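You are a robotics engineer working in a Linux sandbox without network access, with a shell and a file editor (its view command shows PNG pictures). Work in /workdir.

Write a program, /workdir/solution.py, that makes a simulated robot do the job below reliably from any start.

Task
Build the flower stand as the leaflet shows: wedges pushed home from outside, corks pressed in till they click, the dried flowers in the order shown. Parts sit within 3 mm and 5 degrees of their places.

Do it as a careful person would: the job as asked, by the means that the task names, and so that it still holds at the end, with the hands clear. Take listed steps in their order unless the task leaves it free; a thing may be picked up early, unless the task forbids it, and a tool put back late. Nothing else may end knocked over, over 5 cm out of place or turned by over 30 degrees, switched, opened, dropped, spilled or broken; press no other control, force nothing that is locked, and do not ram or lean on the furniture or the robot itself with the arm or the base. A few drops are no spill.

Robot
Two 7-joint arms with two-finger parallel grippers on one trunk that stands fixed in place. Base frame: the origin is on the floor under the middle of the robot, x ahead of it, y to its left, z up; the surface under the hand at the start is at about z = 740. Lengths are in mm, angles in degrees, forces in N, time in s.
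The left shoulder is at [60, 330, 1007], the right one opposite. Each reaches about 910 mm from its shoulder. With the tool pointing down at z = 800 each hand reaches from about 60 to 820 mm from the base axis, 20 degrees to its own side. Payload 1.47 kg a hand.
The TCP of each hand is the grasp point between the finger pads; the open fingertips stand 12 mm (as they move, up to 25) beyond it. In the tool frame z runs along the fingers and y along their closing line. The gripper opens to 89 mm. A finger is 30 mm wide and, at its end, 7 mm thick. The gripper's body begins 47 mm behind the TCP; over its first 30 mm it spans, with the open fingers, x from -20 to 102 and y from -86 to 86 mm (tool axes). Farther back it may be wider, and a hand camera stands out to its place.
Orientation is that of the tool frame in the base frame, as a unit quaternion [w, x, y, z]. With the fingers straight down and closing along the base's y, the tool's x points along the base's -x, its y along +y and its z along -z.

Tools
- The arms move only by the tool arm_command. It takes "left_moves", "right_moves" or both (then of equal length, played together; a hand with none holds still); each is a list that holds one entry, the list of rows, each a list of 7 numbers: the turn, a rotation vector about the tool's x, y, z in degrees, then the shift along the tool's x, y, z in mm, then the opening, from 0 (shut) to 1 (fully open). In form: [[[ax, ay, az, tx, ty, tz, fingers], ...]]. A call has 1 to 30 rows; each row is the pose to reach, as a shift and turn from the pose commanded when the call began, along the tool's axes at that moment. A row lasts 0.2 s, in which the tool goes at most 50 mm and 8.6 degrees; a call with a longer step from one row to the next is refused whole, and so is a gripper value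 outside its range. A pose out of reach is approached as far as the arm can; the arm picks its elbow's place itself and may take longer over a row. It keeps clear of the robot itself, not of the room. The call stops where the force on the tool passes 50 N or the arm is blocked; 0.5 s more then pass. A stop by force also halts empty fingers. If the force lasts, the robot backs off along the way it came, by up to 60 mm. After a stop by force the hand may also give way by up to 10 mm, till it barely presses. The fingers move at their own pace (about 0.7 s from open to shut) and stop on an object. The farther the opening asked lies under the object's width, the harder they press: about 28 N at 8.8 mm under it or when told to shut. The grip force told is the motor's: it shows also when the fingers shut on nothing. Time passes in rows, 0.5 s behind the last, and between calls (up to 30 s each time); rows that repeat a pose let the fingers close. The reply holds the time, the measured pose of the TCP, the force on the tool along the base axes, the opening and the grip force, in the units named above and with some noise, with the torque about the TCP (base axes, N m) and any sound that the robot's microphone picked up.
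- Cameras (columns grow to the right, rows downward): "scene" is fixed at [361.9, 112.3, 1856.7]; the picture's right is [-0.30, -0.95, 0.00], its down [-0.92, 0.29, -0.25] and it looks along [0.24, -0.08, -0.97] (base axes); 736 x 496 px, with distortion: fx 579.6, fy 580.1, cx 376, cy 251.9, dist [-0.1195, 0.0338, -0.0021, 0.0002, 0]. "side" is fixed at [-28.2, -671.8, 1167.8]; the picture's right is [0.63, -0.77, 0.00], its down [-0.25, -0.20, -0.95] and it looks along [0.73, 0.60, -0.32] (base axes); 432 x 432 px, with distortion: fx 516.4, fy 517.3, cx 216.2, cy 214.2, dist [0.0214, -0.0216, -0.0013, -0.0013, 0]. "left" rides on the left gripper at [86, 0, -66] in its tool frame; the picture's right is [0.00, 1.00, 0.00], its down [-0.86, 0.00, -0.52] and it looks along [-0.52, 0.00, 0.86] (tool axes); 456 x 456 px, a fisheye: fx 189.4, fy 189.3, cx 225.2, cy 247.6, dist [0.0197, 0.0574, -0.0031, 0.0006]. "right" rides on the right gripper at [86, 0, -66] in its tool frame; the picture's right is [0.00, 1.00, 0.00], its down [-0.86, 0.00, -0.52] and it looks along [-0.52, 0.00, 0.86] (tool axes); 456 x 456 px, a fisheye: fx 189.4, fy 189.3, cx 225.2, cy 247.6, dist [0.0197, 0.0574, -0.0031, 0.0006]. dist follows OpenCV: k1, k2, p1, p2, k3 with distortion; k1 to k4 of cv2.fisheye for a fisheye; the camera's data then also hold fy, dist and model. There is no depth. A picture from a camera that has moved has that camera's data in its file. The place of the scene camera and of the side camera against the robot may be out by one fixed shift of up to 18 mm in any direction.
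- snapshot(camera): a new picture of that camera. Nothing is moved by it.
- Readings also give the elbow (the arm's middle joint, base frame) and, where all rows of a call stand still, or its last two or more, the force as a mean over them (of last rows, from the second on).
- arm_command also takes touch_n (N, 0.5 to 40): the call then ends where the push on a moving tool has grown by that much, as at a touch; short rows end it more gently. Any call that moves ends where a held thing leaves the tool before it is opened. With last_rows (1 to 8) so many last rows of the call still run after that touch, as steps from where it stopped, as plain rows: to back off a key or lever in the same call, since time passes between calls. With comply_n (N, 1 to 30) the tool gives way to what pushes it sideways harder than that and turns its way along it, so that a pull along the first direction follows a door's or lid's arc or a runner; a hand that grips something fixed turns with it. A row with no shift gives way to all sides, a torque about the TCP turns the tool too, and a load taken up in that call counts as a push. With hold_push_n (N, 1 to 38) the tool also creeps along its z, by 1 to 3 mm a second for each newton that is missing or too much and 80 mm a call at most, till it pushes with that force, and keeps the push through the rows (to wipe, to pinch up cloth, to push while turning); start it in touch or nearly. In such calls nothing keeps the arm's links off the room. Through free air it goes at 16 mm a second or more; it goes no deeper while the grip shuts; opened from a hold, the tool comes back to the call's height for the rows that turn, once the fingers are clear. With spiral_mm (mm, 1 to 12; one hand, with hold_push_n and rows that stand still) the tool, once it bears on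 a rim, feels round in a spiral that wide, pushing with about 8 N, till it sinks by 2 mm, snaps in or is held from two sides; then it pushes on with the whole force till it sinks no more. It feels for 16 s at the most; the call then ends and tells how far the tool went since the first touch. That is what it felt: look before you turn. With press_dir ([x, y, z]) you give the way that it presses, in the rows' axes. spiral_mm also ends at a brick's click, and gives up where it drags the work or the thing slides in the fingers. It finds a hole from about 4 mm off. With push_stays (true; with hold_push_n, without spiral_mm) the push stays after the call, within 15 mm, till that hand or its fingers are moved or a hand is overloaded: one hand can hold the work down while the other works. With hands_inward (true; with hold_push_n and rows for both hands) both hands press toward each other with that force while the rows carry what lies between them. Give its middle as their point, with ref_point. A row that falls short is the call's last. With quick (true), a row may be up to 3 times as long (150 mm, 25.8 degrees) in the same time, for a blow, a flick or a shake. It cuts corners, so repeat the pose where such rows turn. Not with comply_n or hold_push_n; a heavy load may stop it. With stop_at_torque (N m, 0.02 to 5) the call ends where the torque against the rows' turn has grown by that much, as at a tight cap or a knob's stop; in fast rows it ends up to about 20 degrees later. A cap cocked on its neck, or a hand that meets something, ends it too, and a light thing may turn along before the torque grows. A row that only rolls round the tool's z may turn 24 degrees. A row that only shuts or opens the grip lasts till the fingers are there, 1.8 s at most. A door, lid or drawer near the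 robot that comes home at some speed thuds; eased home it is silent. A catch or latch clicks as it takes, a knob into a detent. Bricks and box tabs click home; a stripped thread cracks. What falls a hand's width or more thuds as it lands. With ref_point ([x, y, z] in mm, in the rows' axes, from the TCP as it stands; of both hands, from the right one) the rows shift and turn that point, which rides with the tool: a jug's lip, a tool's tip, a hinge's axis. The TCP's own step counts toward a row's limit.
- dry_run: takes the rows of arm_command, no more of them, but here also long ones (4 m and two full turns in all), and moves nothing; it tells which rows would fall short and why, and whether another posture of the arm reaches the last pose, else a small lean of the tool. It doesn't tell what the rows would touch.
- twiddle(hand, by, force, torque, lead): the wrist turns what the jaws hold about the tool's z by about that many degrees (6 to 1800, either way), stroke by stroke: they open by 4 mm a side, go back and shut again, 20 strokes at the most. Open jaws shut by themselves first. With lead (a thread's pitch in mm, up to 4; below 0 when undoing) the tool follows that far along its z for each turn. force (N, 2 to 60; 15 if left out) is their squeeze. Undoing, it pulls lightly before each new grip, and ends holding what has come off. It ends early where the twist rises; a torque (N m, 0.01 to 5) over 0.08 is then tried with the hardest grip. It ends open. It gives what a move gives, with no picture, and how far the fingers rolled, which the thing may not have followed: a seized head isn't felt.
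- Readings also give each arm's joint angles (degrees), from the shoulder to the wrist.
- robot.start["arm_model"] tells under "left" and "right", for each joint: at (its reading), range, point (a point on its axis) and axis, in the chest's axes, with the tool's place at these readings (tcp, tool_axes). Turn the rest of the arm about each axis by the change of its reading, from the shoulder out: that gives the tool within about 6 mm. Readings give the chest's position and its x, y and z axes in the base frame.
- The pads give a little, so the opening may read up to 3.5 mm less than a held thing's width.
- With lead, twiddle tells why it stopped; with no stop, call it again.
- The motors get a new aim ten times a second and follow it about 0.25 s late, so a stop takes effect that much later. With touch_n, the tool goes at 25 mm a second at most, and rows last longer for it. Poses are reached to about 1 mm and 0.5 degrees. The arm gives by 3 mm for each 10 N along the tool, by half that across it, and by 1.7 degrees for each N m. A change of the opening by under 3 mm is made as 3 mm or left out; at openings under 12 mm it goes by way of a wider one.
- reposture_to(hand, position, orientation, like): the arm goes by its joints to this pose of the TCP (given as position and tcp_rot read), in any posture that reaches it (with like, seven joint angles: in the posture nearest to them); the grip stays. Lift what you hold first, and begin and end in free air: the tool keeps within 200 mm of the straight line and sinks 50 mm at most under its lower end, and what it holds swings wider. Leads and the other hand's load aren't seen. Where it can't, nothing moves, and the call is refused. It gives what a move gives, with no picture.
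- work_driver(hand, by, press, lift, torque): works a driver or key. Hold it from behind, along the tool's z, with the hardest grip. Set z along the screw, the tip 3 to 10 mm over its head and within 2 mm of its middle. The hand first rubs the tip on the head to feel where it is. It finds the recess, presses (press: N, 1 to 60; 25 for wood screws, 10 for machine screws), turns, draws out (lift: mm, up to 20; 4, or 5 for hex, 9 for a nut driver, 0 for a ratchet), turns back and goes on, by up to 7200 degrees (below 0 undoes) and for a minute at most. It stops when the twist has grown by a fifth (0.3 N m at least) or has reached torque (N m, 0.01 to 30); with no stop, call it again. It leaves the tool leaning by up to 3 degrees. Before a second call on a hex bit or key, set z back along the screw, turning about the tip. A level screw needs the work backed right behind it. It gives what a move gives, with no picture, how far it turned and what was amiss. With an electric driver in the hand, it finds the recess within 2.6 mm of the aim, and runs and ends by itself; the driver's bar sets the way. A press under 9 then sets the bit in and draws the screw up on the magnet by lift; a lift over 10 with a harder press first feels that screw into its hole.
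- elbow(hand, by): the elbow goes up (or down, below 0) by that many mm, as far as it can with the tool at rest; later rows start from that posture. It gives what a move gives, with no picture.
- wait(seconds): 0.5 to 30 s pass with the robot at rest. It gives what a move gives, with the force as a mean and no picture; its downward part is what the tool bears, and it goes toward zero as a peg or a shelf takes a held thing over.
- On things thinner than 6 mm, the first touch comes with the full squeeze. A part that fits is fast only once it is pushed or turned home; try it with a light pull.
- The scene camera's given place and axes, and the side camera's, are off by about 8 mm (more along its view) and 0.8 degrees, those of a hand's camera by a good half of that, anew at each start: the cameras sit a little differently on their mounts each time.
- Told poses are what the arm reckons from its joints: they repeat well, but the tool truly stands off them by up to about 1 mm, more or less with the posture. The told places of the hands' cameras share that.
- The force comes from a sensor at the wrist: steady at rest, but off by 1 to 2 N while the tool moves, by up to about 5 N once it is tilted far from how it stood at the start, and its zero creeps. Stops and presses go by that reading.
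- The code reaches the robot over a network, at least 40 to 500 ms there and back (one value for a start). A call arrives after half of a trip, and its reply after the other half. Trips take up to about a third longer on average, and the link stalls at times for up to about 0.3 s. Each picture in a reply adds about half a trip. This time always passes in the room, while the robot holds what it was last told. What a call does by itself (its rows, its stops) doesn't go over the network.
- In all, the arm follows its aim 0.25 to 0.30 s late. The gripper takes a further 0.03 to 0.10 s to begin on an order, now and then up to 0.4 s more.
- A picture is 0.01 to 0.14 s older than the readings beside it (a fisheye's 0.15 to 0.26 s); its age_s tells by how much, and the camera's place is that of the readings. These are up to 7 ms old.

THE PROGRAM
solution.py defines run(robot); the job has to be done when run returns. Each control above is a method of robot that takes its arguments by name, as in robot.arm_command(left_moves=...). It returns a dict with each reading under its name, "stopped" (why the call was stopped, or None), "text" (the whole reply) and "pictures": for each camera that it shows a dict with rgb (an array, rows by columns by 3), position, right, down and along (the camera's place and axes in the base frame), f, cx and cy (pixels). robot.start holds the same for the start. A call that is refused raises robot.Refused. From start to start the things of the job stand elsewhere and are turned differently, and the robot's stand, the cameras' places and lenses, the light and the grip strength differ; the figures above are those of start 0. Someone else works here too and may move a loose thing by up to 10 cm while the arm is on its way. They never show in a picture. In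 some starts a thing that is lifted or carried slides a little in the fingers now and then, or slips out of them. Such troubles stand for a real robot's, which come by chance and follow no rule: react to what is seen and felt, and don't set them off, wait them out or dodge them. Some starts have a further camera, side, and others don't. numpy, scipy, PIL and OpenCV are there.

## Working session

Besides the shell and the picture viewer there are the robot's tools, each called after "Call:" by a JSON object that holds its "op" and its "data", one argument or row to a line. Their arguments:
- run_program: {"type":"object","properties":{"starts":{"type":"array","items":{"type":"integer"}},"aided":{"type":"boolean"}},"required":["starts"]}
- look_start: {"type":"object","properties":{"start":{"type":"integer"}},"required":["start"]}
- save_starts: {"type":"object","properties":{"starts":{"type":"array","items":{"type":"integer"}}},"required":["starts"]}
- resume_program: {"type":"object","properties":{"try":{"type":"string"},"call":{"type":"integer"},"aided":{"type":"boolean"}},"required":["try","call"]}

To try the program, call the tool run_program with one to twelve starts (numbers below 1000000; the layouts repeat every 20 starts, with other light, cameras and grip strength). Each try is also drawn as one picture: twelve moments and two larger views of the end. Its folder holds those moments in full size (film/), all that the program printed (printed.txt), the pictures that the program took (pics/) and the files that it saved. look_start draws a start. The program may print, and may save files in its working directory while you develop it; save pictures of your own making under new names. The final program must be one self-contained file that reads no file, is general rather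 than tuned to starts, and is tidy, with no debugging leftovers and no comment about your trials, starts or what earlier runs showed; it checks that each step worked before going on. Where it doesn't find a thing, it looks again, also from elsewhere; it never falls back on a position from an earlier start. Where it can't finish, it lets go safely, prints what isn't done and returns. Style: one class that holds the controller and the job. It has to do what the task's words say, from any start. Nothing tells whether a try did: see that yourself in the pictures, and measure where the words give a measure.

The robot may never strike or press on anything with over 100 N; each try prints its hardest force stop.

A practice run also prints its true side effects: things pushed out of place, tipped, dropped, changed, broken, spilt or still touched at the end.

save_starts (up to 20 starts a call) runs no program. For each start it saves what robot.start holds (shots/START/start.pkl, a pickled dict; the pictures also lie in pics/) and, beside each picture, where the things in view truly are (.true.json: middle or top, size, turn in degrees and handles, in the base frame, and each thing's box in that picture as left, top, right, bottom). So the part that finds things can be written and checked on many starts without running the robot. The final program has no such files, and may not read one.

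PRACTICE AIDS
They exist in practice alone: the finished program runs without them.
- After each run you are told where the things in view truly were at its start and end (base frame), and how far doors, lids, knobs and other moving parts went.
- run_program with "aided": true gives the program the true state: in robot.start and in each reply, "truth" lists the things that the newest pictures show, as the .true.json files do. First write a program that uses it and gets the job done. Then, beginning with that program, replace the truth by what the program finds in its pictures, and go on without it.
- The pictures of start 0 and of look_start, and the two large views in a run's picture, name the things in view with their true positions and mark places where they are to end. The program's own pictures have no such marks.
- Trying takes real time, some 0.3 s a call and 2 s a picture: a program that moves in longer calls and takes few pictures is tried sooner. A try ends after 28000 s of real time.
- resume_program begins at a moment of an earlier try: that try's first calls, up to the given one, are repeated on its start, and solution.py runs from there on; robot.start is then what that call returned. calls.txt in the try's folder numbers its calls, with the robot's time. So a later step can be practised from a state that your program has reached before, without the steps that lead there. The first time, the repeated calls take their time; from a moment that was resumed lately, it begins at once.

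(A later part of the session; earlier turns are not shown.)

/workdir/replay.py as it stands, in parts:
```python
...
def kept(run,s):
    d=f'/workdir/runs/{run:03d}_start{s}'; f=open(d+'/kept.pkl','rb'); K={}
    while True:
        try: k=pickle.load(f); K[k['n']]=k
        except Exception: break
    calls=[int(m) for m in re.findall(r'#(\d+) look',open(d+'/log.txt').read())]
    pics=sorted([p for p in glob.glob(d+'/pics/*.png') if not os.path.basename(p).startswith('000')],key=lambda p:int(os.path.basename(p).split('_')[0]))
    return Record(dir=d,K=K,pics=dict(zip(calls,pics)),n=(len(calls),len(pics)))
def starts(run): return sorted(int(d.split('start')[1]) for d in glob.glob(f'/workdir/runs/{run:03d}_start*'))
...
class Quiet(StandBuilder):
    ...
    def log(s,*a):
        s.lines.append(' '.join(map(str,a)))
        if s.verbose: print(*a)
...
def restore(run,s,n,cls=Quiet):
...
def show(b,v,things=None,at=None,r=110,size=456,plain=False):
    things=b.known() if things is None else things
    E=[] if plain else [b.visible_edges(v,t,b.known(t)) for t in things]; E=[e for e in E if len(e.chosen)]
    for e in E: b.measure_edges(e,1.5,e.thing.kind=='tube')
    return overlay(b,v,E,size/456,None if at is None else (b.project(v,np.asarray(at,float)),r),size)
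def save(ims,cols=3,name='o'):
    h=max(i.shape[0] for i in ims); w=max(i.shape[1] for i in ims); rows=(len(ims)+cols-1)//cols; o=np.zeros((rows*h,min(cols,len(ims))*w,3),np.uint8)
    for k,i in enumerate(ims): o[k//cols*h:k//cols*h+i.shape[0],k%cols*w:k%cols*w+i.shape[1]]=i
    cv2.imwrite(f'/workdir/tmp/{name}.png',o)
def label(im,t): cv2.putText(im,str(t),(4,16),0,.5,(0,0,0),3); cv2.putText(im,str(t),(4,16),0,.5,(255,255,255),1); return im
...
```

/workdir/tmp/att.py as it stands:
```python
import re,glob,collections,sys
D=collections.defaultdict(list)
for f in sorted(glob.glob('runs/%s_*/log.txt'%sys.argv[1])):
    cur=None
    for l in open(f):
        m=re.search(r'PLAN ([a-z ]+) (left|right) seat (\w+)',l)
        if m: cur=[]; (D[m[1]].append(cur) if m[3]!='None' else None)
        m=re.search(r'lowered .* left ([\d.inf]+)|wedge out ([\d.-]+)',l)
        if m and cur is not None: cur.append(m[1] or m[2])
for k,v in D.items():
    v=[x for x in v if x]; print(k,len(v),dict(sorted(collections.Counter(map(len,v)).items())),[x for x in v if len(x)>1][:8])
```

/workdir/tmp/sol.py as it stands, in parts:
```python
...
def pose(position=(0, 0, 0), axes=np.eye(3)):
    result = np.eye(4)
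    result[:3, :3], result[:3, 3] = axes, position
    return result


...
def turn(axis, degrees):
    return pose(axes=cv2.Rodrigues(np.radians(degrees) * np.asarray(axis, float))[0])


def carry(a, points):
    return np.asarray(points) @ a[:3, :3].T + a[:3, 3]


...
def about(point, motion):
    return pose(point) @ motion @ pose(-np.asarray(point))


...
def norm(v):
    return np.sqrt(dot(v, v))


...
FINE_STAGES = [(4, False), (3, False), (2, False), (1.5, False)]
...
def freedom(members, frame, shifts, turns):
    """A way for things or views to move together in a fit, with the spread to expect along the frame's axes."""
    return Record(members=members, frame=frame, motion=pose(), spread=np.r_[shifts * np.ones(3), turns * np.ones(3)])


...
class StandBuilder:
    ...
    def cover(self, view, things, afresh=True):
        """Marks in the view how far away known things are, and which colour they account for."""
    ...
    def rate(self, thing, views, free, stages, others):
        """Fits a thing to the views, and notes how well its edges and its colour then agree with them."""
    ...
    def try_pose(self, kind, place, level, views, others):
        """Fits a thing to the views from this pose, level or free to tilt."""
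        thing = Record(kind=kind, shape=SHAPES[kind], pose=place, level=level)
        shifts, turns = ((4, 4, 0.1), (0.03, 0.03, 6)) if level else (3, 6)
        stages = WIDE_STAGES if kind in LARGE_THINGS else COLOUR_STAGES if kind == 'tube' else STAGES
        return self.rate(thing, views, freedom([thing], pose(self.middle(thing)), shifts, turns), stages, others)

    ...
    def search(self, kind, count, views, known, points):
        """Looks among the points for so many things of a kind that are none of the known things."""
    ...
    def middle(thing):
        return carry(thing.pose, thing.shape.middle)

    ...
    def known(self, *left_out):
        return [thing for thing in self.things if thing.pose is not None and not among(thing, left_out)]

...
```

View /workdir/tmp/o.png

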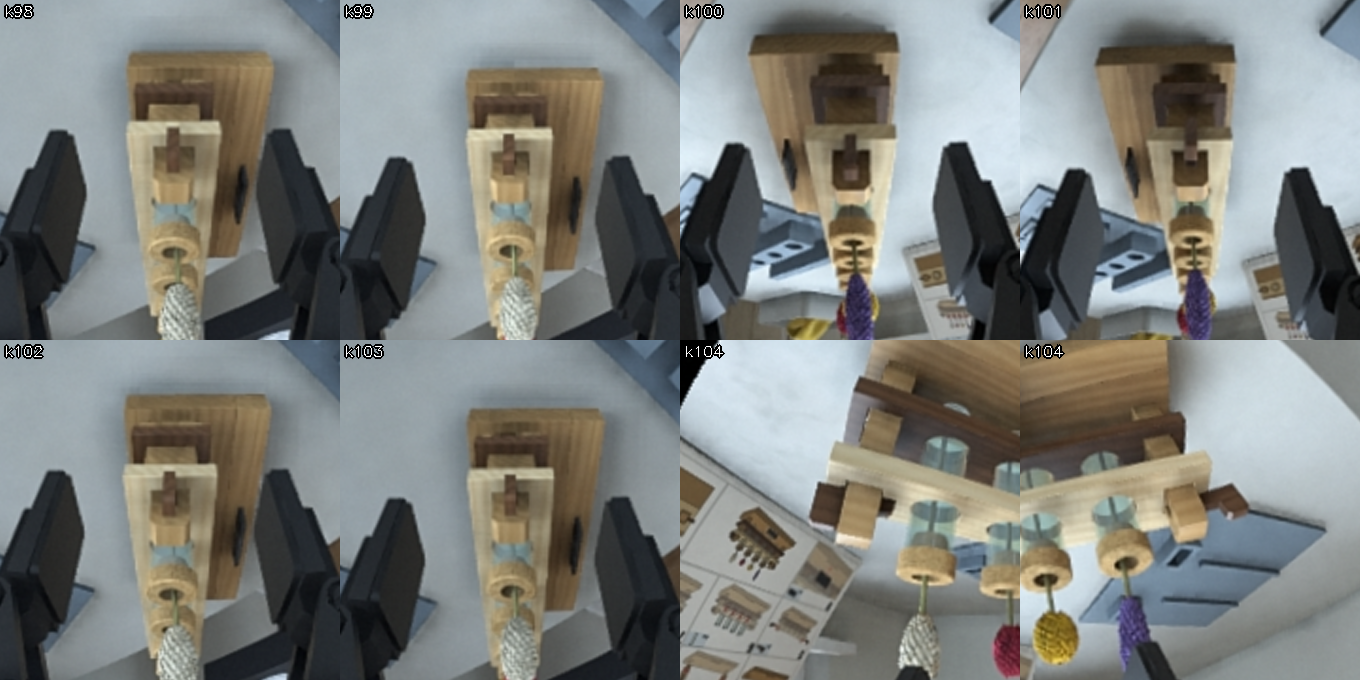

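```bash
cd /workdir; W=200 ./lg.py 012 87 745 820 | cut -c1-200; grep -n "PLAN" runs/012_start87/log.txt | cut -c1-120
```

```text
746 #346 r repost [571.7 -294.8 810.8] l25 w 88.6
#347Lr  k70 tray parts tray [0.56] [0.3 -0.2 -0.]
 search cork 298 213 [577.3 -292.6 752.6] fill 0.96 edges 0.54 True
 inspect cork (577.3 -292.6 752.6) y-81 t62L
 PLAN cork right seat 3 cost 4.3 grasp 16 [577. -293. 753.]
753 #348 r r1 [571.7 -294.3 835.7] l25 w 36.4
755 #349 r repost [579.9 -312.4 834.4] l2 w 36.4
#350Lr  k71 confirm cork edges 0.61 fill 0.85 moved 0.5
 confirm cork (577.4 -292.1 752.6) y97 t62L
759 #351 r r13 t3 [579.8 -309.3 775.8] l2 w 36.4
760 #352 r r1 [579.8 -309.3 775.8] l2 w 28.8
761 #353 r r5 [579.2 -309.4 820.5] l2 w 28.8
767 #354 r r22 [588.1 88.1 899.4] l60 w 28.8
#355Lr  k72 slid 0.43 0.47 [-0.2 0.1 0.3] [0. 0.8 -0.]
 sight 0.61 0.56 moved 1.2 plin 0.59/11 pale 0.62/43 post 0.48/20 tube 0.09/5 wedg 0.58/31 cork 0.43/24
 sight plinth (542.3 119.9 751.1) y-51 t0L ERR[-0.7 -0.1 0.1 y-1 t0] | cork (597.5 81.2 873.1) y145 t0L
768 #356 r r3 [588.9 87.4 892.6] l60 w 28.8
770 #357 r r3 t5 [588.7 87.1 878.] l60 w 28.8
 lowered cork left 0.2 [0. 0. 0.]
772 #358 r r7 [546. 117.1 907.7] l60 w 36.0
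#359Lr  k73 sight 0.58 0.55 moved 0.3 plin 0.68/21 pale 0.68/99 dark 0.83/39 post 0.53/34 tube 0.08/8 tube 0.32/16 tube 0.32/8 cork 0.07/51 wedg 0.53/22
 sight plinth (542.0 119.7 751.0) y-50 t0L ERR[-1.0 -0.3 0.0 y-0 t0] | wedge (487.5 213.6 840.3) y130 t0L ERR[-0.5 -1.4 0.3 y-0 t0]
 check cork 0.07/0.86
777 #360 r r17 [598. 79.8 928.9] l0 w 0.0
#361Lr  k74 sight 0.52 0.50 moved 0.6 plin 0.77/103 pale 0.66/111 dark 0.57/46 post 0.46/21 post 0.40/55 tube 0.29/12 tube 0.43/22 tube 0.17/24 tube 0.29/39 cork 0.07/56 wedg 0.37/48 wedg 0.03/6
 sight plinth (542.5 119.6 751.2) y-50 t0L ERR[-0.5 -0.4 0.2 y-0 t0] | wedge (488.5 213.5 840.5) y130 t0L ERR[0.5 -1.5 0.5 y-0 t0]
 check cork 0.07/0.51
780 #362 r r9 t3 [598.3 80.6 886.1] l0 w 0.0
781 #363 r r4 hold_push_n=16 [596.6 79.5 864.9] l0 F [-1.7, -0.4, 3.4] w 0.0
783 #364 r r4 hold_push_n=27 [597. 79.8 864.6] l1 F [-6.5, -4.3, 24.9] w 0.0
784 #365 r r4 hold_push_n=38 [597.3 80.4 864.3] l1 F [-9.5, -6.9, 38.1] w 0.0
786 #366 r r7 [597.8 80.7 864.3] l2 F [-10.7, -7.9, 42.8] w 0.0
788 #367 r r7 [594.4 77.3 877.6] l0 w 0.0
 pressed 38 False
 SETBACK the cork did not click
791 #368 r r8 [598.5 80.7 929.6] l0 w 0.0
#369Lr  k75 sight 0.51 0.49 moved 1.0 plin 0.78/71 pale 0.72/141 dark 0.50/42 post 0.40/29 post 0.35/44 tube 0.18/12 tube 0.35/40 tube 0.21/40 tube 0.29/40 cork 0.08/57 wedg 0.54/57 wedg 0.23/7
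 sight plinth (543.1 120.3 751.0) y-50 t0L ERR[0.1 0.3 0.0 y-0 t0] | wedge (488.8 214.4 840.4) y130 t0L ERR[-0.2 -0.6 0.4 y1 t0]
 check cork 0.08/0.51
794 #370 r r10 t3 [599. 80.8 886.] l0 w 0.0
796 #371 r r4 hold_push_n=16 [597.4 79.6 865.3] l0 F [-2.3, -0.9, 5.1] w 0.0
797 #372 r r4 hold_push_n=27 [597.8 79.9 864.9] l1 F [-5.9, -4.4, 24.9] w 0.0
799 #373 r r4 hold_push_n=38 [598. 80. 864.5] l1 F [-9.1, -6.9, 38.2] w 0.0
801 #374 r r7 [598.5 80.4 864.5] l1 F [-10.3, -8.1, 41.8] w 0.0
803 #375 r r7 [595.5 77.3 878.] l0 w 0.0
 pressed 38 False
 SETBACK the cork did not click
806 #376 r r8 [598.4 81.1 928.9] l0 w 0.0
#377Lr  k76 sight 0.52 0.50 moved 1.1 plin 0.72/74 pale 0.73/154 dark 0.52/50 post 0.37/32 post 0.44/60 tube 0.19/11 tube 0.26/40 tube 0.21/38 tube 0.25/39 cork 0.05/55 wedg 0.59/68 wedg 0.31/12
 sight plinth (544.1 120.9 750.9) y-50 t0L ERR[0.1 -0.1 -0.1 y-0 t0] | wedge (489.8 214.0 840.2) y130 t0L ERR[0.8 -1.0 0.2 y-0 t0]
 check cork 0.05/0.16
808 #378 r r9 t3 [600.7 81.3 885.1] l0 w 0.0
810 #379 r r4 hold_push_n=16 [598.6 80.1 864.9] l0 F [-1.9, -0.8, 4.4] w 0.0
811 #380 r r4 hold_push_n=27 [599.4 80.4 864.6] l1 F [-7.7, -5.3, 25.7] w 0.0
813 #381 r r4 hold_push_n=38 [599.5 80.6 864.5] l1 F [-10.1, -6.9, 37.0] w 0.0
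815 #382 r r7 [599.6 81. 864.4] l2 F [-10.8, -8.3, 41.5] w 0.0
817 #383 r r7 [596.9 78.2 877.8] l0 w 0.0
 pressed 38 False
 SETBACK the cork did not click
820 #384 r r10 [599.7 81.7 929.2] l0 w 0.0
#385Lr  k77 sight 0.52 0.50 moved 0.4 plin 0.79/103 pale 0.68/110 dark 0.60/46 post 0.45/20 post 0.45/54 tube 0.10/12 tube 0.43/21 tube 0.16/23 tube 0.28/39 cork 0.07/57 wedg 0.35/52 wedg 0.02/6
 sight plinth (544.5 121.0 751.0) y-50 t0L ERR[-0.5 0.0 -0.0 y-0 t0] | wedge (489.7 214.6 840.3) y130 t0L ERR[-0.3 -1.4 0.3 y1 t0]
 check cork 0.07/0.70
82:  70.8 PLAN post left seat 1 cost 1.3 grasp 2  [597. 316. 802.] 
122: 112.3 PLAN post left seat None cost 22.0 grasp 44  [813. 335. 748.] park [698. 145. 748.]
147: 164.5 PLAN post left seat 0 cost 4.1 grasp 30  [691. 199. 748.] 
191: 215.4 PLAN dark rail left seat 0 cost 2.4 grasp 4  [608. 491. 761.] 
232: 257.5 PLAN pale rail left seat 0 cost 0.6 grasp 4  [604. 406. 761.] 
294: 331.2 PLAN wedge right seat 1 cost 5.6 grasp 0  [ 523. -286.  758.] 
356: 379.1 PLAN wedge right seat 0 cost 8.5 grasp 18  [ 516. -141.  758.] 
448: 483.5 PLAN tube right seat 2 cost 1.0 grasp 0  [ 598. -230.  794.] 
474: 510.6 PLAN tube right seat 1 cost 0.9 grasp 0  [461. -94. 794.] 
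498: 535.7 PLAN tube right seat 0 cost 2.0 grasp 2  [ 745. -221.  786.] 
523: 563.0 PLAN tube left seat None cost 19.7 grasp 17  [493.  20. 753.] park [456. 240. 740.]
550: 622.9 PLAN tube left seat 3 cost 1.5 grasp 4  [457. 235. 783.] 
695: 746.0 PLAN cork right seat 3 cost 4.3 grasp 16  [ 577. -293.  753.] 
```

```bash
cd /workdir; W=220 ./lg.py 012 87 560 650 | cut -c1-220; cat > tmp/t3.py <<'EOF'
from replay import *
run,s,name=int(sys.argv[1]),int(sys.argv[2]),sys.argv[3]
for n,k in kept(run,s).K.items():
    if int(sys.argv[4])<=n<=int(sys.argv[5]): print(n,round(k['state']['time']),k['tag'],[(t['centre'],t['tilt']) for t in k['views'][0]['truth'] if name in t['name']])
EOF
./py tmp/t3.py 12 87 tube 56 64
```

```text
561 #250 r r15 t5 [523.7 173.3 858.9] l0 w 24.1 TOUCH15
 lowered tube left 2.9 [0. 0. 0.]
563 #251 r r7 [523.8 173.4 919.2] l0 w 35.3
#252Lr  k52 sight 0.70 0.68 moved 0.2 plin 0.83/146 pale 0.78/187 dark 0.87/61 post 0.43/35 post 0.63/40 tube 0.31/39 tube 0.45/22 tube 0.32/40 wedg 0.28/17 wedg 0.20/19
 sight plinth (550.0 111.1 751.1) y-51 t0L ERR[-0.0 -0.9 0.1 y0 t0] | wedge (497.6 204.4 840.5) y129 t0L ERR[1.6 -1.6 0.5 y-0 t0]
 check tube 0.31/-0.05
 PLAN tube left seat None cost 19.7 grasp 17 [493. 20. 753.] park [456. 240. 740.]
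578 #253 r r17 [575.1 -190.4 1076.7] l0 w 35.3
582 #254 r r17 [260.1 -460. 1080.1] l0 w 35.3
586 #255 l r14 [541.9 144.9 966.2] l22 w 32.4
591 #256 l r14 [491.6 -55. 822.3] l30 w 32.4
#257Ll  k53 confirm tube edges 0.37 fill 0.71 moved 0.9
 confirm tube (493.0 20.5 752.5) y88 t90L ERR[0.0 2.5 -0.5 y0 t-0]
594 #258 l r12 t3 [490.6 -24.1 771.9] l30 w 32.4
595 #259 l r1 [490.6 -24.3 771.9] l30 w 24.5
597 #260 l r5 [490.8 -24.8 816.9] l30 w 24.5
598 #261 l r3 [491. -24.3 867.] l30 w 24.5
600 #262 l repost [418.9 111.3 874.] l36 w 24.5
602 #263 l repost [449.3 258. 905.7] l60 F [-1.9, -1.1, -1.6] w 24.1
603 #264 l r3 [449.3 257.2 855.8] l60 F [-1.4, -1.2, -1.5] w 24.1
606 #265 l r6 t3 [449.3 258.4 828.7] l60 F [-1.8, -0.7, -1.5] w 24.1 TOUCH6
608 #266 l r7 [430.3 307.2 858.2] l60 F [-2.1, -1.1, -1.5] w 32.4
612 #267 l r14 [432.5 282.7 924.3] l25 w 88.6
#268Ll 617 #269 l r24 [435.9 239.7 884.4] l0 w 88.6
#270Ll 623 #271 l r24 [431. 197.9 924.2] l25 w 88.6
#272Ll  k54 search tube 99 98 [456.7 235.2 782.6] fill 0.69 edges 0.36 False
 inspect tube (456.7 235.2 782.6) y-60 t1 ERR[-1.3 -0.8 -3.4 y0 t-179]
 PLAN tube left seat 3 cost 1.5 grasp 4 [457. 235. 783.]
628 #273 l r15 [443.3 252.4 893.4] l15 w 35.3
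#274Ll  k55 confirm tube edges 0.43 fill 0.29 moved 1.1
 confirm tube (458.0 234.9 782.4) y126 t1 ERR[0.0 -1.1 -3.6 y0 t-179]
632 #275 l r14 t3 [453.3 239.2 834.9] l15 w 35.3
633 #276 l r1 [453.3 239.3 834.9] l15 w 24.8
634 #277 l r5 [453.3 239.4 880.] l15 w 24.8
638 #278 l r15 [602.8 76.6 939.2] l15 w 24.8
#279Ll  k56 slid 0.29 0.37 [-0. 0.4 -3.5] [-0.1 0.9 0.]
 sight 0.57 0.54 moved 0.9 plin 0.61/74 pale 0.79/85 dark 0.33/5 post 0.11/3 post 0.49/19 tube 0.44/34 tube 0.34/38 wedg 0.41/36 tube 0.29/58
 sight plinth (550.5 111.8 751.1) y-51 t0L ERR[0.5 -0.2 0.1 y0 t0] | tube (606.9 71.1 886.6) y129 t0 ERR[0.9 -0.9 -3.4 y0 t-179]
640 #280 l r3 [602.6 77.7 931.6] l15 w 24.8
641 #281 l r15 t5 [603. 77.4 924.2] l15 w 24.8 TOUCH4
643 #282 l r14 t7 [602.6 77. 924.] l15 w 24.8 TOUCH3
 lowered tube left 66.3 [0. 0. 0.]
644 #283 l r1 [602.2 77.7 937.7] l15 w 24.8
#284Ll  k57 slid 0.18 0.45 [2.8 -5. -4.3] [0.3 4.1 -0.]
 sight 0.55 0.53 SLID moved 0.7 plin 0.64/82 pale 0.78/75 dark 0.30/5 post 0.14/4 post 0.47/19 tube 0.40/36 tube 0.33/38 wedg 0.45/36 wedg 0.02/0 tube 0.45/59
 sight plinth (549.8 112.2 751.0) y-51 t0L ERR[-0.2 0.2 -0.0 y0 t0] | tube (606.9 70.6 880.8) y129 t4 ERR[1.9 -3.4 -9.2 y0 t-173]
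645 #285 l r1 [603.4 76.7 944.6] l11 w 24.8
#286Ll  k58 slid 0.25 0.43 [5.2 -6.9 0.8] [0. 7.8 -0.1]
 sight 0.58 0.55 SLID moved 1.2 plin 0.67/86 pale 0.80/95 dark 0.17/7 post 0.30/23 post 0.52/18 tube 0.46/38 tube 0.26/21 wedg 0.40/36 wedg 0.01/0 tube 0.43/63
 sight plinth (550.9 111.9 751.3) y-51 t0L ERR[0.9 -0.1 0.3 y-0 t0] | tube (606.9 70.2 887.7) y129 t8 ERR[2.9 -4.8 -8.3 y0 t-166]
647 #287 l r3 [608.2 71.6 943.2] l3 w 24.8
#288Ll  k59 slid 0.25 0.37 [4.5 -6.4 -1.4] [0.1 5.4 -0.]
 sight 0.57 0.54 SLID moved 0.8 plin 0.72/70 pale 0.80/93 dark 0.20/8 post 0.39/26 post 0.44/18 tube 0.43/38 tube 0.13/10 wedg 0.32/32 wedg 0.01/7 tube 0.37/70
 sight plinth (550.2 111.7 751.1) y-51 t0L ERR[0.2 -0.3 0.1 y0 t0] | tube (608.5 68.6 884.2) y129 t5 ERR[3.5 -7.4 -10.8 y0 t-161]
649 #289 l r3 [608.7 70.5 937.7] l2 w 24.8
56 638 sight [([578.0, 106.0, 808.0], 0), ([606.0, 72.0, 890.0], 179), ([523.0, 173.0, 808.0], 0), ([551.0, 140.0, 808.0], 0)]
57 644 sight [([578.0, 106.0, 808.0], 0), ([605.0, 74.0, 890.0], 177), ([523.0, 173.0, 808.0], 0), ([551.0, 140.0, 808.0], 0)]
58 645 sight [([578.0, 106.0, 808.0], 0), ([604.0, 75.0, 896.0], 174), ([523.0, 173.0, 808.0], 0), ([551.0, 140.0, 808.0], 0)]
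59 647 sight [([578.0, 106.0, 808.0], 0), ([605.0, 76.0, 895.0], 166), ([523.0, 173.0, 808.0], 0), ([551.0, 140.0, 808.0], 0)]
60 653 sight [([578.0, 106.0, 808.0], 2), ([603.0, 79.0, 898.0], 158), ([522.0, 174.0, 808.0], 1), ([550.0, 141.0, 808.0], 1)]
61 658 sight [([577.0, 108.0, 808.0], 1), ([595.0, 87.0, 902.0], 143), ([521.0, 176.0, 808.0], 1), ([549.0, 142.0, 808.0], 0)]
62 664 sight [([575.0, 110.0, 808.0], 0), ([595.0, 87.0, 908.0], 131), ([519.0, 178.0, 808.0], 0), ([547.0, 145.0, 808.0], 0)]
63 666 sight [([575.0, 110.0, 808.0], 0), ([592.0, 94.0, 908.0], 129), ([519.0, 178.0, 808.0], 0), ([547.0, 145.0, 808.0], 0)]
64 674 sight [([571.0, 114.0, 808.0], 0), ([586.0, 95.0, 924.0], 96), ([514.0, 182.0, 808.0], 0), ([543.0, 149.0, 808.0], 0)]
```

```bash
cd /workdir; sed -n 1,121p src/45_find.py; sed -n 164,215p src/45_find.py; grep -n "tube (49" runs/012_start87/log.txt | grep -o "^[0-9]*: *[0-9.]* *[a-z]*\|tube (49[^|]*" | tr '\n' ' '
```

```text
    # ------------------------------------------------------------ searching pictures for things

    def cover(self, view, things, afresh=True):
        """Marks in the view how far away known things are, and which colour they account for."""
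        eye, rays = view.pose[:3, 3], (self.rays[view.hand] @ view.pose[:3, :3].T).reshape(-1, 3)
        if afresh:
            to_table = (TABLE - eye[2]) / np.minimum(rays[:, 2], -1e-3)
            view.range = np.where(rays.any(1), self.depth(eye, rays, [view.gripper], 2.0), 0)
            beyond = eye[0] + to_table * rays[:, 0] < self.edge + 10
            view.accounted = {colour: beyond & (colour in ('oak', 'walnut', 'slate', 'cream')) for colour in COLOURS}
        for thing in things:
            depth = self.depth(eye, rays, [thing], 2.0)
            view.range = np.minimum(view.range, depth + 4)
            view.accounted[thing.shape.colour] |= depth < np.inf

    def votes(self, view, colour, points):
        """Whether the view shows that colour at the points (1) or not (-1), and whether they are hidden from it."""
        rows, columns = view.rgb.shape[:2]
        pixels = self.project(view, points) + 0.5
        column = np.clip(pixels[..., 0], 0, columns - 1).astype(np.int32)
        row = np.clip(pixels[..., 1], 0, rows - 1).astype(np.int32)
        coarse = (row >> 1) * self.rays[view.hand].shape[1] + (column >> 1)
        distance = norm(points - view.pose[:3, 3].astype(points.dtype))
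        seen, sharpness = view.range[coarse] > distance, np.minimum(1, 300 / distance) ** 4
        vote = self.colour_map(view, colour)[row, column]
        return sharpness * np.where(seen & ~(view.accounted[colour][coarse] & (vote > 0)), vote, 0), sharpness * ~seen

    def silhouette(self, model, poses, views, step=1):
        """For each pose, how much more of the thing's area shows its colour than not, and how much of it counts."""
        poses, (gain, counted) = poses.astype(np.float32), np.zeros((2, len(poses)))
        points = carry_all(poses, model.faces.points[::step].astype(np.float32))
        normals = step * model.faces.normals[::step].astype(np.float32) @ poses[:, :3, :3].transpose(0, 2, 1)
        for view in views:
            areas = np.maximum(dot(normals, unit(view.pose[:3, 3].astype(np.float32) - points)), 0)
            vote, hidden = self.votes(view, model.colour, points)
            gain += dot(areas, vote - 0.1 * hidden)
            counted += dot(areas, np.abs(vote))
        return gain, counted

    def coloured_points(self, colour, views, points):
        """Those of the points at which the views agree on that colour."""
        votes = np.array([self.votes(view, colour, points)[0] for view in views])
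        return points[votes.sum(0) > 0.3 * np.abs(votes).sum(0) + min(0.55, 0.25 * len(views))]

    def best_views(self, views, point, count):
        """The nearest views that have the point in the picture."""
        views = [view for view in views if self.in_picture(view, self.project(view, point))]
        return sorted(views, key=lambda view: norm(view.pose[:3, 3] - point))[:count]

    def guess_poses(self, kind, rest, seeds, count):
        """Random poses in that way of resting which put some point of the thing on one of the seeds."""
        model, random = SHAPES[kind], self.random
        poses = motions(np.zeros((count, 3)), np.outer(random.uniform(0, 360, count), Z)) @ rest
        anchors = model.middle + 0.8 * (random.choice(model.faces.points, count) - model.middle)
        poses[:, :3, 3] = random.choice(seeds, count) - dot(poses[:, :3, :3], anchors[:, None])
        lowest = poses[:, 2, 3] + carry(rest, model.corners)[:, 2].min()
        level = TABLE + model.levels[np.abs(lowest[:, None] - TABLE - model.levels).argmin(1)]
        poses[:, 2, 3] += np.where((lowest < level + 10) | (kind in FLAT_THINGS), level - lowest, 0)
        return poses

    def sunk(self, kind, poses):
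        """For each pose of a thing, how deep it would lie in the table or in the base of a tray."""
        corners = carry_all(poses, SHAPES[kind].corners)
        floor = np.full(corners.shape[:2], TABLE)
        for tray in self.known() * (kind not in LARGE_THINGS):
            if 'tray' in tray.kind:
                floor[(np.abs(carry(inverse(tray.pose), corners)[..., :2]) < (126, 116)).all(-1)] = TABLE + 8
        return np.maximum(0, (floor - corners[..., 2]).max(1))

    def climb(self, kind, poses, views, sizes, tilting):
        """Improves each pose by random steps of falling size, for the thing's silhouette to match the views."""
        model, trials = SHAPES[kind], 20
        for size in sizes:
            steps = self.random.normal(size=(len(poses), trials, 6)) * self.random.random((len(poses), trials, 1))
            steps[:, 0] = steps[:, :trials // 2, 2:5] = 0
            steps = size * model.span * steps.reshape(-1, 6) * [1, 1, kind not in FLAT_THINGS, tilting, tilting, 1]
            tried = np.repeat(poses, trials, 0)
            middles = carry_all(tried, model.middle[None])[:, 0]
            tried[:, :3, 3] -= middles
            tried = motions(middles + steps[:, :3], steps[:, 3:] * 80 / model.span) @ tried
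            tried[:, 2, 3] += self.sunk(kind, tried)
            gains = self.silhouette(model, tried, views, 2 if size > 0.1 else 1)[0].reshape(-1, trials)
            poses = tried[np.arange(len(poses)) * trials + gains.argmax(1)]
        order = np.argsort(-gains.max(1))
        return poses[order], gains.max(1)[order]

    @staticmethod
    def distinct(model, poses, share=0.5):
        """The poses without those that are much like an earlier one."""
        kept = []
        for place in poses:
            corners = carry_all(place @ model.symmetries, model.corners)
            if all(norm(corners - carry(other, model.corners)).max(1).min() > share * model.span for other in kept):
                kept.append(place)
        return np.array(kept)

    def at_rest(self, kind, place, within):
        """The pose of rest on a level surface that is near this pose, if there is one."""
        model = SHAPES[kind]
        ups = (model.rests[:, None] @ model.symmetries)[..., 2, :3].reshape(-1, 3)
        if len(model.symmetries) > 2:
            ups = (model.rests @ turn(Z, 180 - heading(place[2])))[:, 2, :3]
        up = ups[np.argmax(ups @ place[2, :3])]
        if up @ place[2, :3] > np.cos(np.radians(6 + 150 / model.span)):
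            place = about(carry(place, model.middle), tip_onto(place[:3, :3] @ up, Z)) @ place
            gaps = TABLE + model.levels - carry(place, model.corners)[:, 2].min()
            place = moved(place, Z * gaps[np.abs(gaps).argmin()])
            if np.abs(gaps).min() < within and self.sunk(kind, place[None])[0] < 3:
                return place
        return None

    def rate(self, thing, views, free, stages, others):
        """Fits a thing to the views, and notes how well its edges and its colour then agree with them."""
        thing.edges = self.agreement(self.fit([thing], views, [free], stages, others), [thing])
        gain, counted = self.silhouette(thing.shape, thing.pose[None], views)
        thing.fill = gain[0] / (counted[0] + 30)
        thing.score = (thing.edges + 0.3 * thing.fill + 0.07 * thing.level - 0.15 * (thing.pose[2, 2] < -0.5)
                       - 0.15 * (self.sunk(thing.kind, thing.pose[None])[0] > 4))
        return thing

            if flat or max(thing.edges for thing in fits) > self.sure:
                return max(fits, key=lambda thing: thing.score)
        poses = self.distinct(model, [*poses, *[poses[0] @ about(model.middle, turn(axis, 180)) for axis in (X, Y, Z)]])
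        poses, gains = self.climb(kind, poses, views, (0.2, 0.12, 0.08, 0.05), False)
        tilted, more = self.climb(kind, poses[:3], views, (0.25, 0.2, 0.15, 0.1, 0.07, 0.05), True)
        poses, gains, fits = np.r_[poses, tilted], np.r_[gains, more], []
        places = list(self.distinct(model, poses[gains >= gains.max() - 0.25 * abs(gains.max())], 0.25)[:8])
        places += [thing.was for thing in self.of_kind(kind) if thing.pose is None and thing.was is not None
                   and norm(seeds - carry(thing.was, model.middle)).min() < model.span]
        if kind in FLOWERS:
            places.append(self.along_stalk(model, places[0], views))
        for place in places:
            fits.append(self.try_pose(kind, place, False, views, others))
            place = self.at_rest(kind, fits[-1].pose, 5)
            if place is not None:
                fits.append(self.try_pose(kind, place, True, views, others))
        best = max(fits, key=lambda thing: thing.score)
        if kind == 'sign' and abs(best.pose[2, 2]) < 0.7 and self.lettering(best.pose, views) < 0:
            best.pose = best.pose @ about(model.middle, turn(Y, 180))
        return best

    def search(self, kind, count, views, known, points):
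        """Looks among the points for so many things of a kind that are none of the known things."""
        model, found, doubtful = SHAPES[kind], [], []
        seeds = self.coloured_points(model.colour, views, points)
        for _ in range(count + 4):
            if len(found) == count or len(seeds) < 2:
                break
            crowd = cKDTree(seeds).query_ball_point(seeds, model.span, return_length=True)
            middle = seeds[np.argmax(crowd * np.interp(seeds[:, 0] - self.edge, (380, 460), (1, 0.1)))]
            near = norm(seeds - middle) < 1.2 * model.span
            chosen = self.best_views(views, middle.astype(float), 10 if kind in FLAT_THINGS else 6)
            thing = self.best_fit(kind, seeds[near], chosen, [*known, *found])
            self.log('search', kind, len(seeds), near.sum(), carry(thing.pose, model.middle).round(1), 'fill %.2f edges %.2f' % (thing.fill, thing.edges), thing.level)  #DBG
            if thing.fill > 0.3 and thing.edges > self.sure:
                found.append(thing)
                for view in views:
                    self.cover(view, [thing], afresh=False)
                seeds = self.coloured_points(model.colour, views, seeds)
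            else:
                doubtful += [thing] * bool(thing.fill > 0 and thing.edges + 0.1 * thing.fill > 0.8 * self.sure)
                seeds = seeds[~near]
        for thing in sorted(doubtful, key=lambda each: -each.score):
            if len(found) < count and all(norm(self.middle(thing) - self.middle(each)) > model.span for each in found):
                found.append(thing)
                for view in views:
                    self.cover(view, [thing], afresh=False)
        return found

    @staticmethod
    def middle(thing):
        return carry(thing.pose, thing.shape.middle)
71:  34.9   survey tube (493.1 18.5 752.5) y179 t90L ERR[0.1 0.5 -0.5 y0 t0]  447: 483.5   inspect tube (492.7 20.1 752.5) y179 t90L ERR[-0.3 2.1 -0.5 y0 t-0] 531: 590.6   confirm tube (493.0 20.5 752.5) y88 t90L ERR[0.0 2.5 -0.5 y0 t-0] 
```

```bash
cd /workdir; W=220 ./lg.py 012 87 460 484 q| cut -c1-220 | tail -8; cat > tmp/t4.py <<'EOF'
from replay import *
ims=[]
for n,c in ((int(sys.argv[1]),(493,18,753)),(54,(458,236,786))):
    b,views,k=restore(12,87,n)
    for v in views: ims.append(label(show(b,v,at=c,r=75,size=400,plain=True),'k%d'%n))
save(ims,3)
EOF
n=$(grep -B6 "483.5   inspect tube" runs/012_start87/log.txt | grep keep | awk '{print $3}'); ./py tmp/t4.py $n
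```

```text
463 pinched 29.9
 k42 sight 0.62 0.60 moved 0.3 plin 0.50/88 pale 0.79/224 dark 0.54/61 post 0.46/36 post 0.39/55 wedg 0.48/75 wedg 0.31/20
 sight plinth (550.5 111.0 751.0) y-51 t0L ERR[0.5 -1.0 0.0 y0 t0] | wedge (496.7 205.7 840.3) y129 t0L ERR[0.7 -0.3 0.3 y0 t0]
 check wedg 0.48/0.11
484 k43 search tube 81 80 [492.7 20.1 752.5] fill 0.84 edges 0.56 True
 inspect tube (492.7 20.1 752.5) y179 t90L ERR[-0.3 2.1 -0.5 y0 t-0]
 PLAN tube right seat 2 cost 1.0 grasp 0 [598. -230. 794.]
```

View /workdir/tmp/o.png

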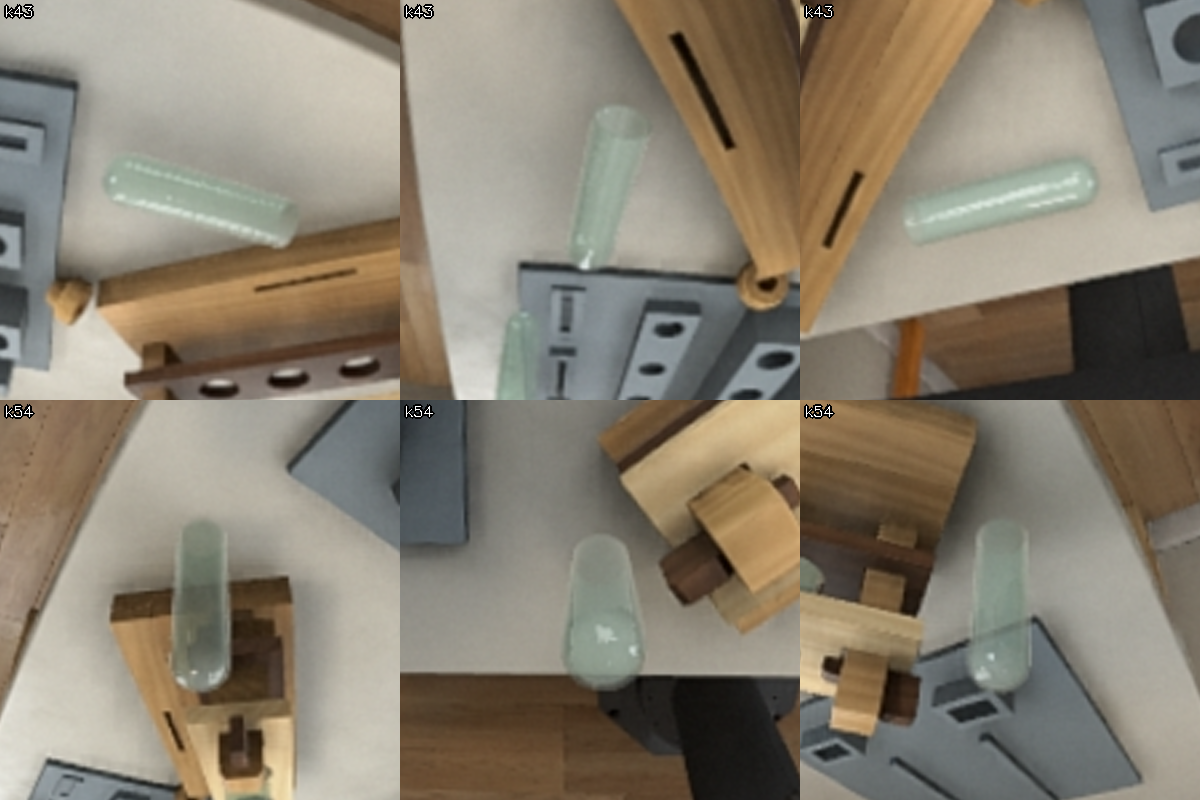

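```bash
cd /workdir; cat > tmp/t5.py <<'EOF'
from replay import *
import re
D=[]
for run in (10,11,12):
  for s in starts(run):
    L=open(kept(run,s).dir+'/log.txt').read().splitlines(); n=0
    for l in L:
        m=re.search(r'keep (\d+)',l)
        if m: n=int(m[1])
        if re.search(r'^\s*[\d.]+\s+(inspect|survey) ',l):
            for m in re.finditer(r'tube \(([^)]*)\) y\S+ t(\d+)',l):
                if int(m[2])>30 or 'inspect' in l: D.append((run,s,n,np.array(m[1].split(),float),'inspect' in l,int(m[2])))
pickle.dump(D,open('tmp/tubes.pkl','wb')); print(len(D),sum(d[4] for d in D))
for run,s,n,c,close,tilt in D:
    if not close: continue
    R=kept(run,s)
    if n+1 not in R.K: continue
    ts=[t for t in R.K[n+1]['things'] if t['kind']=='tube' and t['pose'] is not None and norm(carry(t['pose'],46*Z)-c)<1]
    if not ts: continue
    b,views,k=restore(run,s,n); P=ts[0]['pose']; lv=ts[0]['level']
    for v in views: b.cover(v,b.known())
    out=[]
    for flip in (0,180):
        t=b.try_pose('tube',P@about(46*Z,turn(X,flip)),lv,views,b.known())
        t2=Record(**vars(t)); b.rate(t2,views,freedom([t2],pose(b.middle(t2)),*(((4,4,.1),(.03,.03,6)) if lv else (3,6))),FINE_STAGES[1:],b.known())
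        out.append((t.edges,t.fill,t2.edges,t2.fill,b.middle(t)[2]))
    o=np.array(out); print(run,s,n,'t%d'%tilt,'L'*lv,o[0,:2].round(2),(o[0]-o[1])[:4].round(3),o[:,4].round(1))
EOF
timeout 570 ./py tmp/t5.py
```

```text
99 57
10 41 43 t90 L [0.6 0.9] [0.06 0.02 0.1  0.04] [752.5 752.5]
10 45 44 t90 L [0.82 0.97] [0.09 0.03 0.11 0.01] [752.5 752.5]
10 45 45 t90 L [0.82 0.96] [0.17 0.06 0.13 0.06] [752.5 752.5]
10 45 56 t0 L [0.42 0.69] [0.09 0.1  0.06 0.11] [786. 786.]
10 47 57 t91  [0.73 0.92] [ 0.   -0.01 -0.03 -0.02] [751.5 751.3]
10 47 68 t179  [0.56 0.84] [ 0.04 -0.04 -0.   -0.08] [784.7 778.9]
10 47 70 t90  [0.77 0.96] [0.03 0.01 0.04 0.01] [750.9 751.1]
10 49 49 t90 L [0.73 0.94] [0.08 0.02 0.06 0.  ] [752.5 752.5]
10 49 50 t90 L [0.77 0.89] [ 0.12 -0.01  0.08 -0.02] [752.5 752.5]
10 49 62 t0 L [0.61 0.81] [0.09 0.06 0.07 0.04] [786. 786.]
10 52 3 t72 L [0.55 0.82] [-0.01 -0.01  0.03  0.04] [763.3 763.2]
10 52 11 t90 L [0.8  0.97] [0.13 0.02 0.06 0.03] [752.5 752.5]
10 53 55 t90 L [0.83 0.98] [ 0.06  0.01  0.05 -0.  ] [752.4 752.4]
10 53 56 t90 L [0.84 0.97] [0.15 0.02 0.09 0.05] [752.4 752.4]
10 53 57 t90 L [0.74 0.92] [0.13 0.04 0.08 0.06] [752.4 752.5]
10 53 65 t0 L [0.5  0.74] [0.09 0.09 0.1  0.13] [786. 786.]
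10 53 70 t90 L [0.7 0.9] [0.02 0.03 0.05 0.03] [752.5 752.5]
10 55 22 t0 L [0.48 0.9 ] [0.12 0.14 0.09 0.14] [786. 786.]
10 71 32 t90 L [0.54 0.81] [ 0.05 -0.01  0.11 -0.02] [752.5 752.5]
11 61 38 t90 L [0.85 0.97] [0.18 0.01 0.12 0.03] [752.4 752.5]
11 72 3 t72 L [0.53 0.65] [ 0.04 -0.06  0.07 -0.11] [763.3 763.3]
11 72 8 t0 L [0.55 0.92] [0.12 0.13 0.12 0.17] [786. 786.]
11 72 54 t90  [0.79 0.93] [0.18 0.03 0.12 0.04] [752.9 753.5]
11 72 65 t90 L [0.5  0.85] [0.03 0.01 0.07 0.03] [752.5 752.5]
11 73 45 t90 L [0.67 0.94] [0.1  0.02 0.04 0.02] [752.5 752.5]
11 73 46 t90 L [0.65 0.92] [0.03 0.04 0.03 0.04] [752.5 752.5]
11 73 47 t90 L [0.8  0.96] [0.14 0.02 0.05 0.01] [752.5 752.5]
11 73 58 t0 L [0.45 0.78] [0.03 0.09 0.05 0.12] [786. 786.]
11 75 50 t90 L [0.79 0.95] [0.17 0.01 0.07 0.04] [752.5 752.5]
11 76 37 t90 L [0.76 0.95] [0.05 0.01 0.04 0.02] [752.6 752.6]
11 76 38 t90 L [0.61 0.9 ] [0.03 0.02 0.07 0.03] [752.5 752.5]
11 77 49 t90 L [0.76 0.92] [0.13 0.01 0.03 0.05] [752.5 752.5]
11 78 35 t90 L [0.64 0.92] [0.06 0.04 0.04 0.06] [752.4 752.4]
11 79 47 t0 L [0.45 0.9 ] [0.14 0.12 0.05 0.14] [794. 794.]
11 79 55 t0 L [0.43 0.87] [0.01 0.   0.1  0.03] [794. 794.]
11 79 57 t0 L [0.4  0.89] [-0.01 -0.    0.05 -0.01] [794. 794.]
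12 85 44 t90 L [0.69 0.92] [0.07 0.01 0.05 0.03] [752.4 752.4]
12 85 45 t90 L [0.76 0.95] [0.05 0.02 0.1  0.01] [752.4 752.5]
12 85 57 t0 L [0.34 0.58] [0.08 0.08 0.03 0.12] [786. 786.]
12 87 43 t90 L [0.56 0.84] [-0.    0.01 -0.04  0.02] [752.5 752.5]
12 87 54 t1  [0.35 0.68] [-0.05  0.04 -0.05 -0.01] [782.5 782.6]
12 89 44 t90 L [0.7  0.93] [ 0.06  0.01  0.05 -0.  ] [752.5 752.4]
12 89 45 t90 L [0.8  0.94] [0.08 0.02 0.05 0.06] [752.5 752.5]
12 89 58 t90 L [0.8  0.94] [0.11 0.   0.09 0.04] [752.5 752.5]
12 89 60 t90 L [0.71 0.96] [0.1  0.03 0.06 0.01] [752.4 752.4]
12 89 62 t90 L [0.72 0.94] [0.09 0.03 0.03 0.04] [752.4 752.5]
12 89 64 t90 L [0.7  0.86] [0.15 0.04 0.11 0.03] [752.5 752.5]
12 91 38 t90 L [0.81 0.94] [0.1  0.02 0.08 0.05] [752.5 752.5]
12 92 3 t69  [0.58 0.88] [0.02 0.03 0.06 0.03] [763.1 762. ]
12 92 8 t0 L [0.56 0.9 ] [0.11 0.13 0.1  0.14] [786. 786.]
12 92 48 t90 L [0.82 0.97] [0.12 0.01 0.08 0.01] [752.5 752.5]
12 92 59 t90 L [0.51 0.87] [0.02 0.06 0.07 0.05] [752.5 752.5]
12 96 41 t90 L [0.72 0.93] [0.18 0.01 0.06 0.01] [752.5 752.5]
12 96 42 t90 L [0.68 0.94] [0.02 0.02 0.07 0.02] [752.5 752.5]
12 140 33 t90 L [0.62 0.91] [0.04 0.04 0.04 0.02] [752.4 752.4]
12 140 34 t90 L [0.68 0.93] [0.11 0.03 0.08 0.02] [752.4 752.5]
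12 140 47 t90 L [0.57 0.9 ] [0.08 0.03 0.1  0.03] [752.4 752.4]
```

```bash
cd /workdir; W=200 ./lg.py 012 96 1025 1100 | cut -c1-200; ./py tmp/att.py 012 | tail -12
```

```text
1031 #465 r r25 [662.1 -158.8 995.2] l81 w 16.1
1036 #466 r r24 [693. -318.5 870.9] l74 w 16.1
#467Lr  k89 confirm bunny tail edges 0.58 fill 0.42 moved 0.6
 confirm bunny tail (701.8 -242.3 825.4) y-97 t2 ERR[-0.2 -1.3 -0.6 y0 t0]
1040 #468 r r14 t3 [700. -260.9 853.3] l74 w 16.1
1041 #469 r r1 [699.9 -261. 853.2] l74 w 2.9
1043 #470 r r5 [700.4 -261.4 898.3] l74 w 2.4
1046 #471 r r17 [598.1 -25.2 1010.3] l75 w 0.0 stopped in row 12 (right hand): the held thing left the tool; the commanded pose is now the measured one thud
1048 SETBACK the bunny tail slipped out of the fingers
1049 #472 r r1 [598.1 -25.2 1010.3] l75 w 0.0
1051 #473 r repost [492.4 -250.4 1025.] l34 w 0.0
1053 #474 r repost [260.1 -460.3 1079.8] l0 w 0.0
1059 #475 l r23 [604. -2.4 952.6] l25 w 88.3
#476Ll 1064 #477 l r19 [583. 0. 951.] l0 w 88.3
#478Ll 1065 #479 l r1 [583. 0. 950.9] l0 w 88.3
1067 #480 l repost [600.4 -12.8 953.6] l25 w 88.3
#481Ll  k90 laid out bunny tail fill 0.36 edges 0.13
 search bunny tail 228 41 [577.6 -108.7 749.7] fill 0.35 edges 0.53 True
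 inspect bunny tail (621.4 -67.7 746.2) y165 t87L ERR[-0.6 -0.7 0.2 y0 t-0]
1071 #482 l r8 [581.5 -87.7 960.7] l0 w 88.3
#483Ll 1073 #484 l r5 [581.3 -89.3 959.3] l0 w 88.3
#485Ll 1079 #486 l r22 [575.8 -108.6 959.7] l0 w 88.3
1084 #487 l r22 [566.7 -125.7 959.4] l0 w 88.3
#488Ll  k91 tray parts tray [0.69] [-0.2 -0.5 0.]
 search bunny tail 183 36 [579.2 -108.2 749.7] fill 0.21 edges 0.51 True
 search bunny tail 147 37 [635.7 -62.1 749.7] fill -0.24 edges 0.13 True
 search bunny tail 110 29 [655. -35.8 749.7] fill -0.07 edges 0.22 True
 search bunny tail 81 18 [626.9 -68.5 757.8] fill -0.11 edges 0.14 False
 search bunny tail 63 13 [596.1 -9. 843.7] fill 0.18 edges 0.13 False
 inspect bunny tail (622.8 -66.9 746.1) y-128 t87L ERR[0.8 0.1 0.1 y0 t-0]
 way out bunny tail 10 [inf inf] []
 PLAN bunny tail left seat 0 cost inf grasp 0 [579. -108. 750.]
 SETBACK no way was found to move the bunny tail
1089 #489 l r7 [564.2 -121.1 960.2] l0 w 88.3
#490Ll 1092 #491 l r10 [559.5 -108. 959.] l0 w 88.3
#492Ll 1098 #493 l r24 [594.6 -95.9 960.5] l0 w 88.3
#494Ll  k92 tray parts tray [0.7] [-0.2 -1.1 0.]
 search bunny tail 236 53 [578.9 -109. 749.7] fill 0.53 edges 0.52 True
 inspect bunny tail (622.3 -67.6 746.1) y164 t87L ERR[0.3 -0.6 0.1 y0 t-0]
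 way out bunny tail 10 [inf inf] []
 PLAN bunny tail left seat 0 cost inf grasp 0 [579. -109. 750.]
 SETBACK no way was found to move the bunny tail
post 24 {1: 18, 2: 6} [['19.1', '5.3'], ['18.6', '2.4'], ['19.2', '2.1'], ['19.8', '5.9'], ['23.4', '6.7'], ['18.8', '2.3']]
dark rail 12 {1: 11, 2: 1} [['inf', '2.0']]
pale rail 12 {1: 8, 2: 3, 3: 1} [['inf', '3.7'], ['inf', 'inf', '3.3'], ['inf', '2.6'], ['inf', '3.4']]
wedge 24 {1: 20, 2: 3, 3: 1} [['22.7', '22.7', '6.6'], ['23.2', '6.8'], ['33.1', '4.7'], ['16.9', '6.7']]
tube 48 {1: 47, 6: 1} [['66.3', '60.1', '69.8', '60.3', '31.4', '14.3']]
cork 44 {1: 41, 2: 3} [['10.4', '4.8'], ['14.4', '5.5'], ['12.0', '4.8']]
lavender 10 {1: 10} []
billy button 10 {1: 10} []
globe amaranth 10 {1: 10} []
bunny tail 9 {1: 9} []
sign 9 {1: 5, 2: 4} [['12.8', '5.8'], ['12.8', '6.1'], ['13.8', '3.5'], ['13.9', '3.3']]
```

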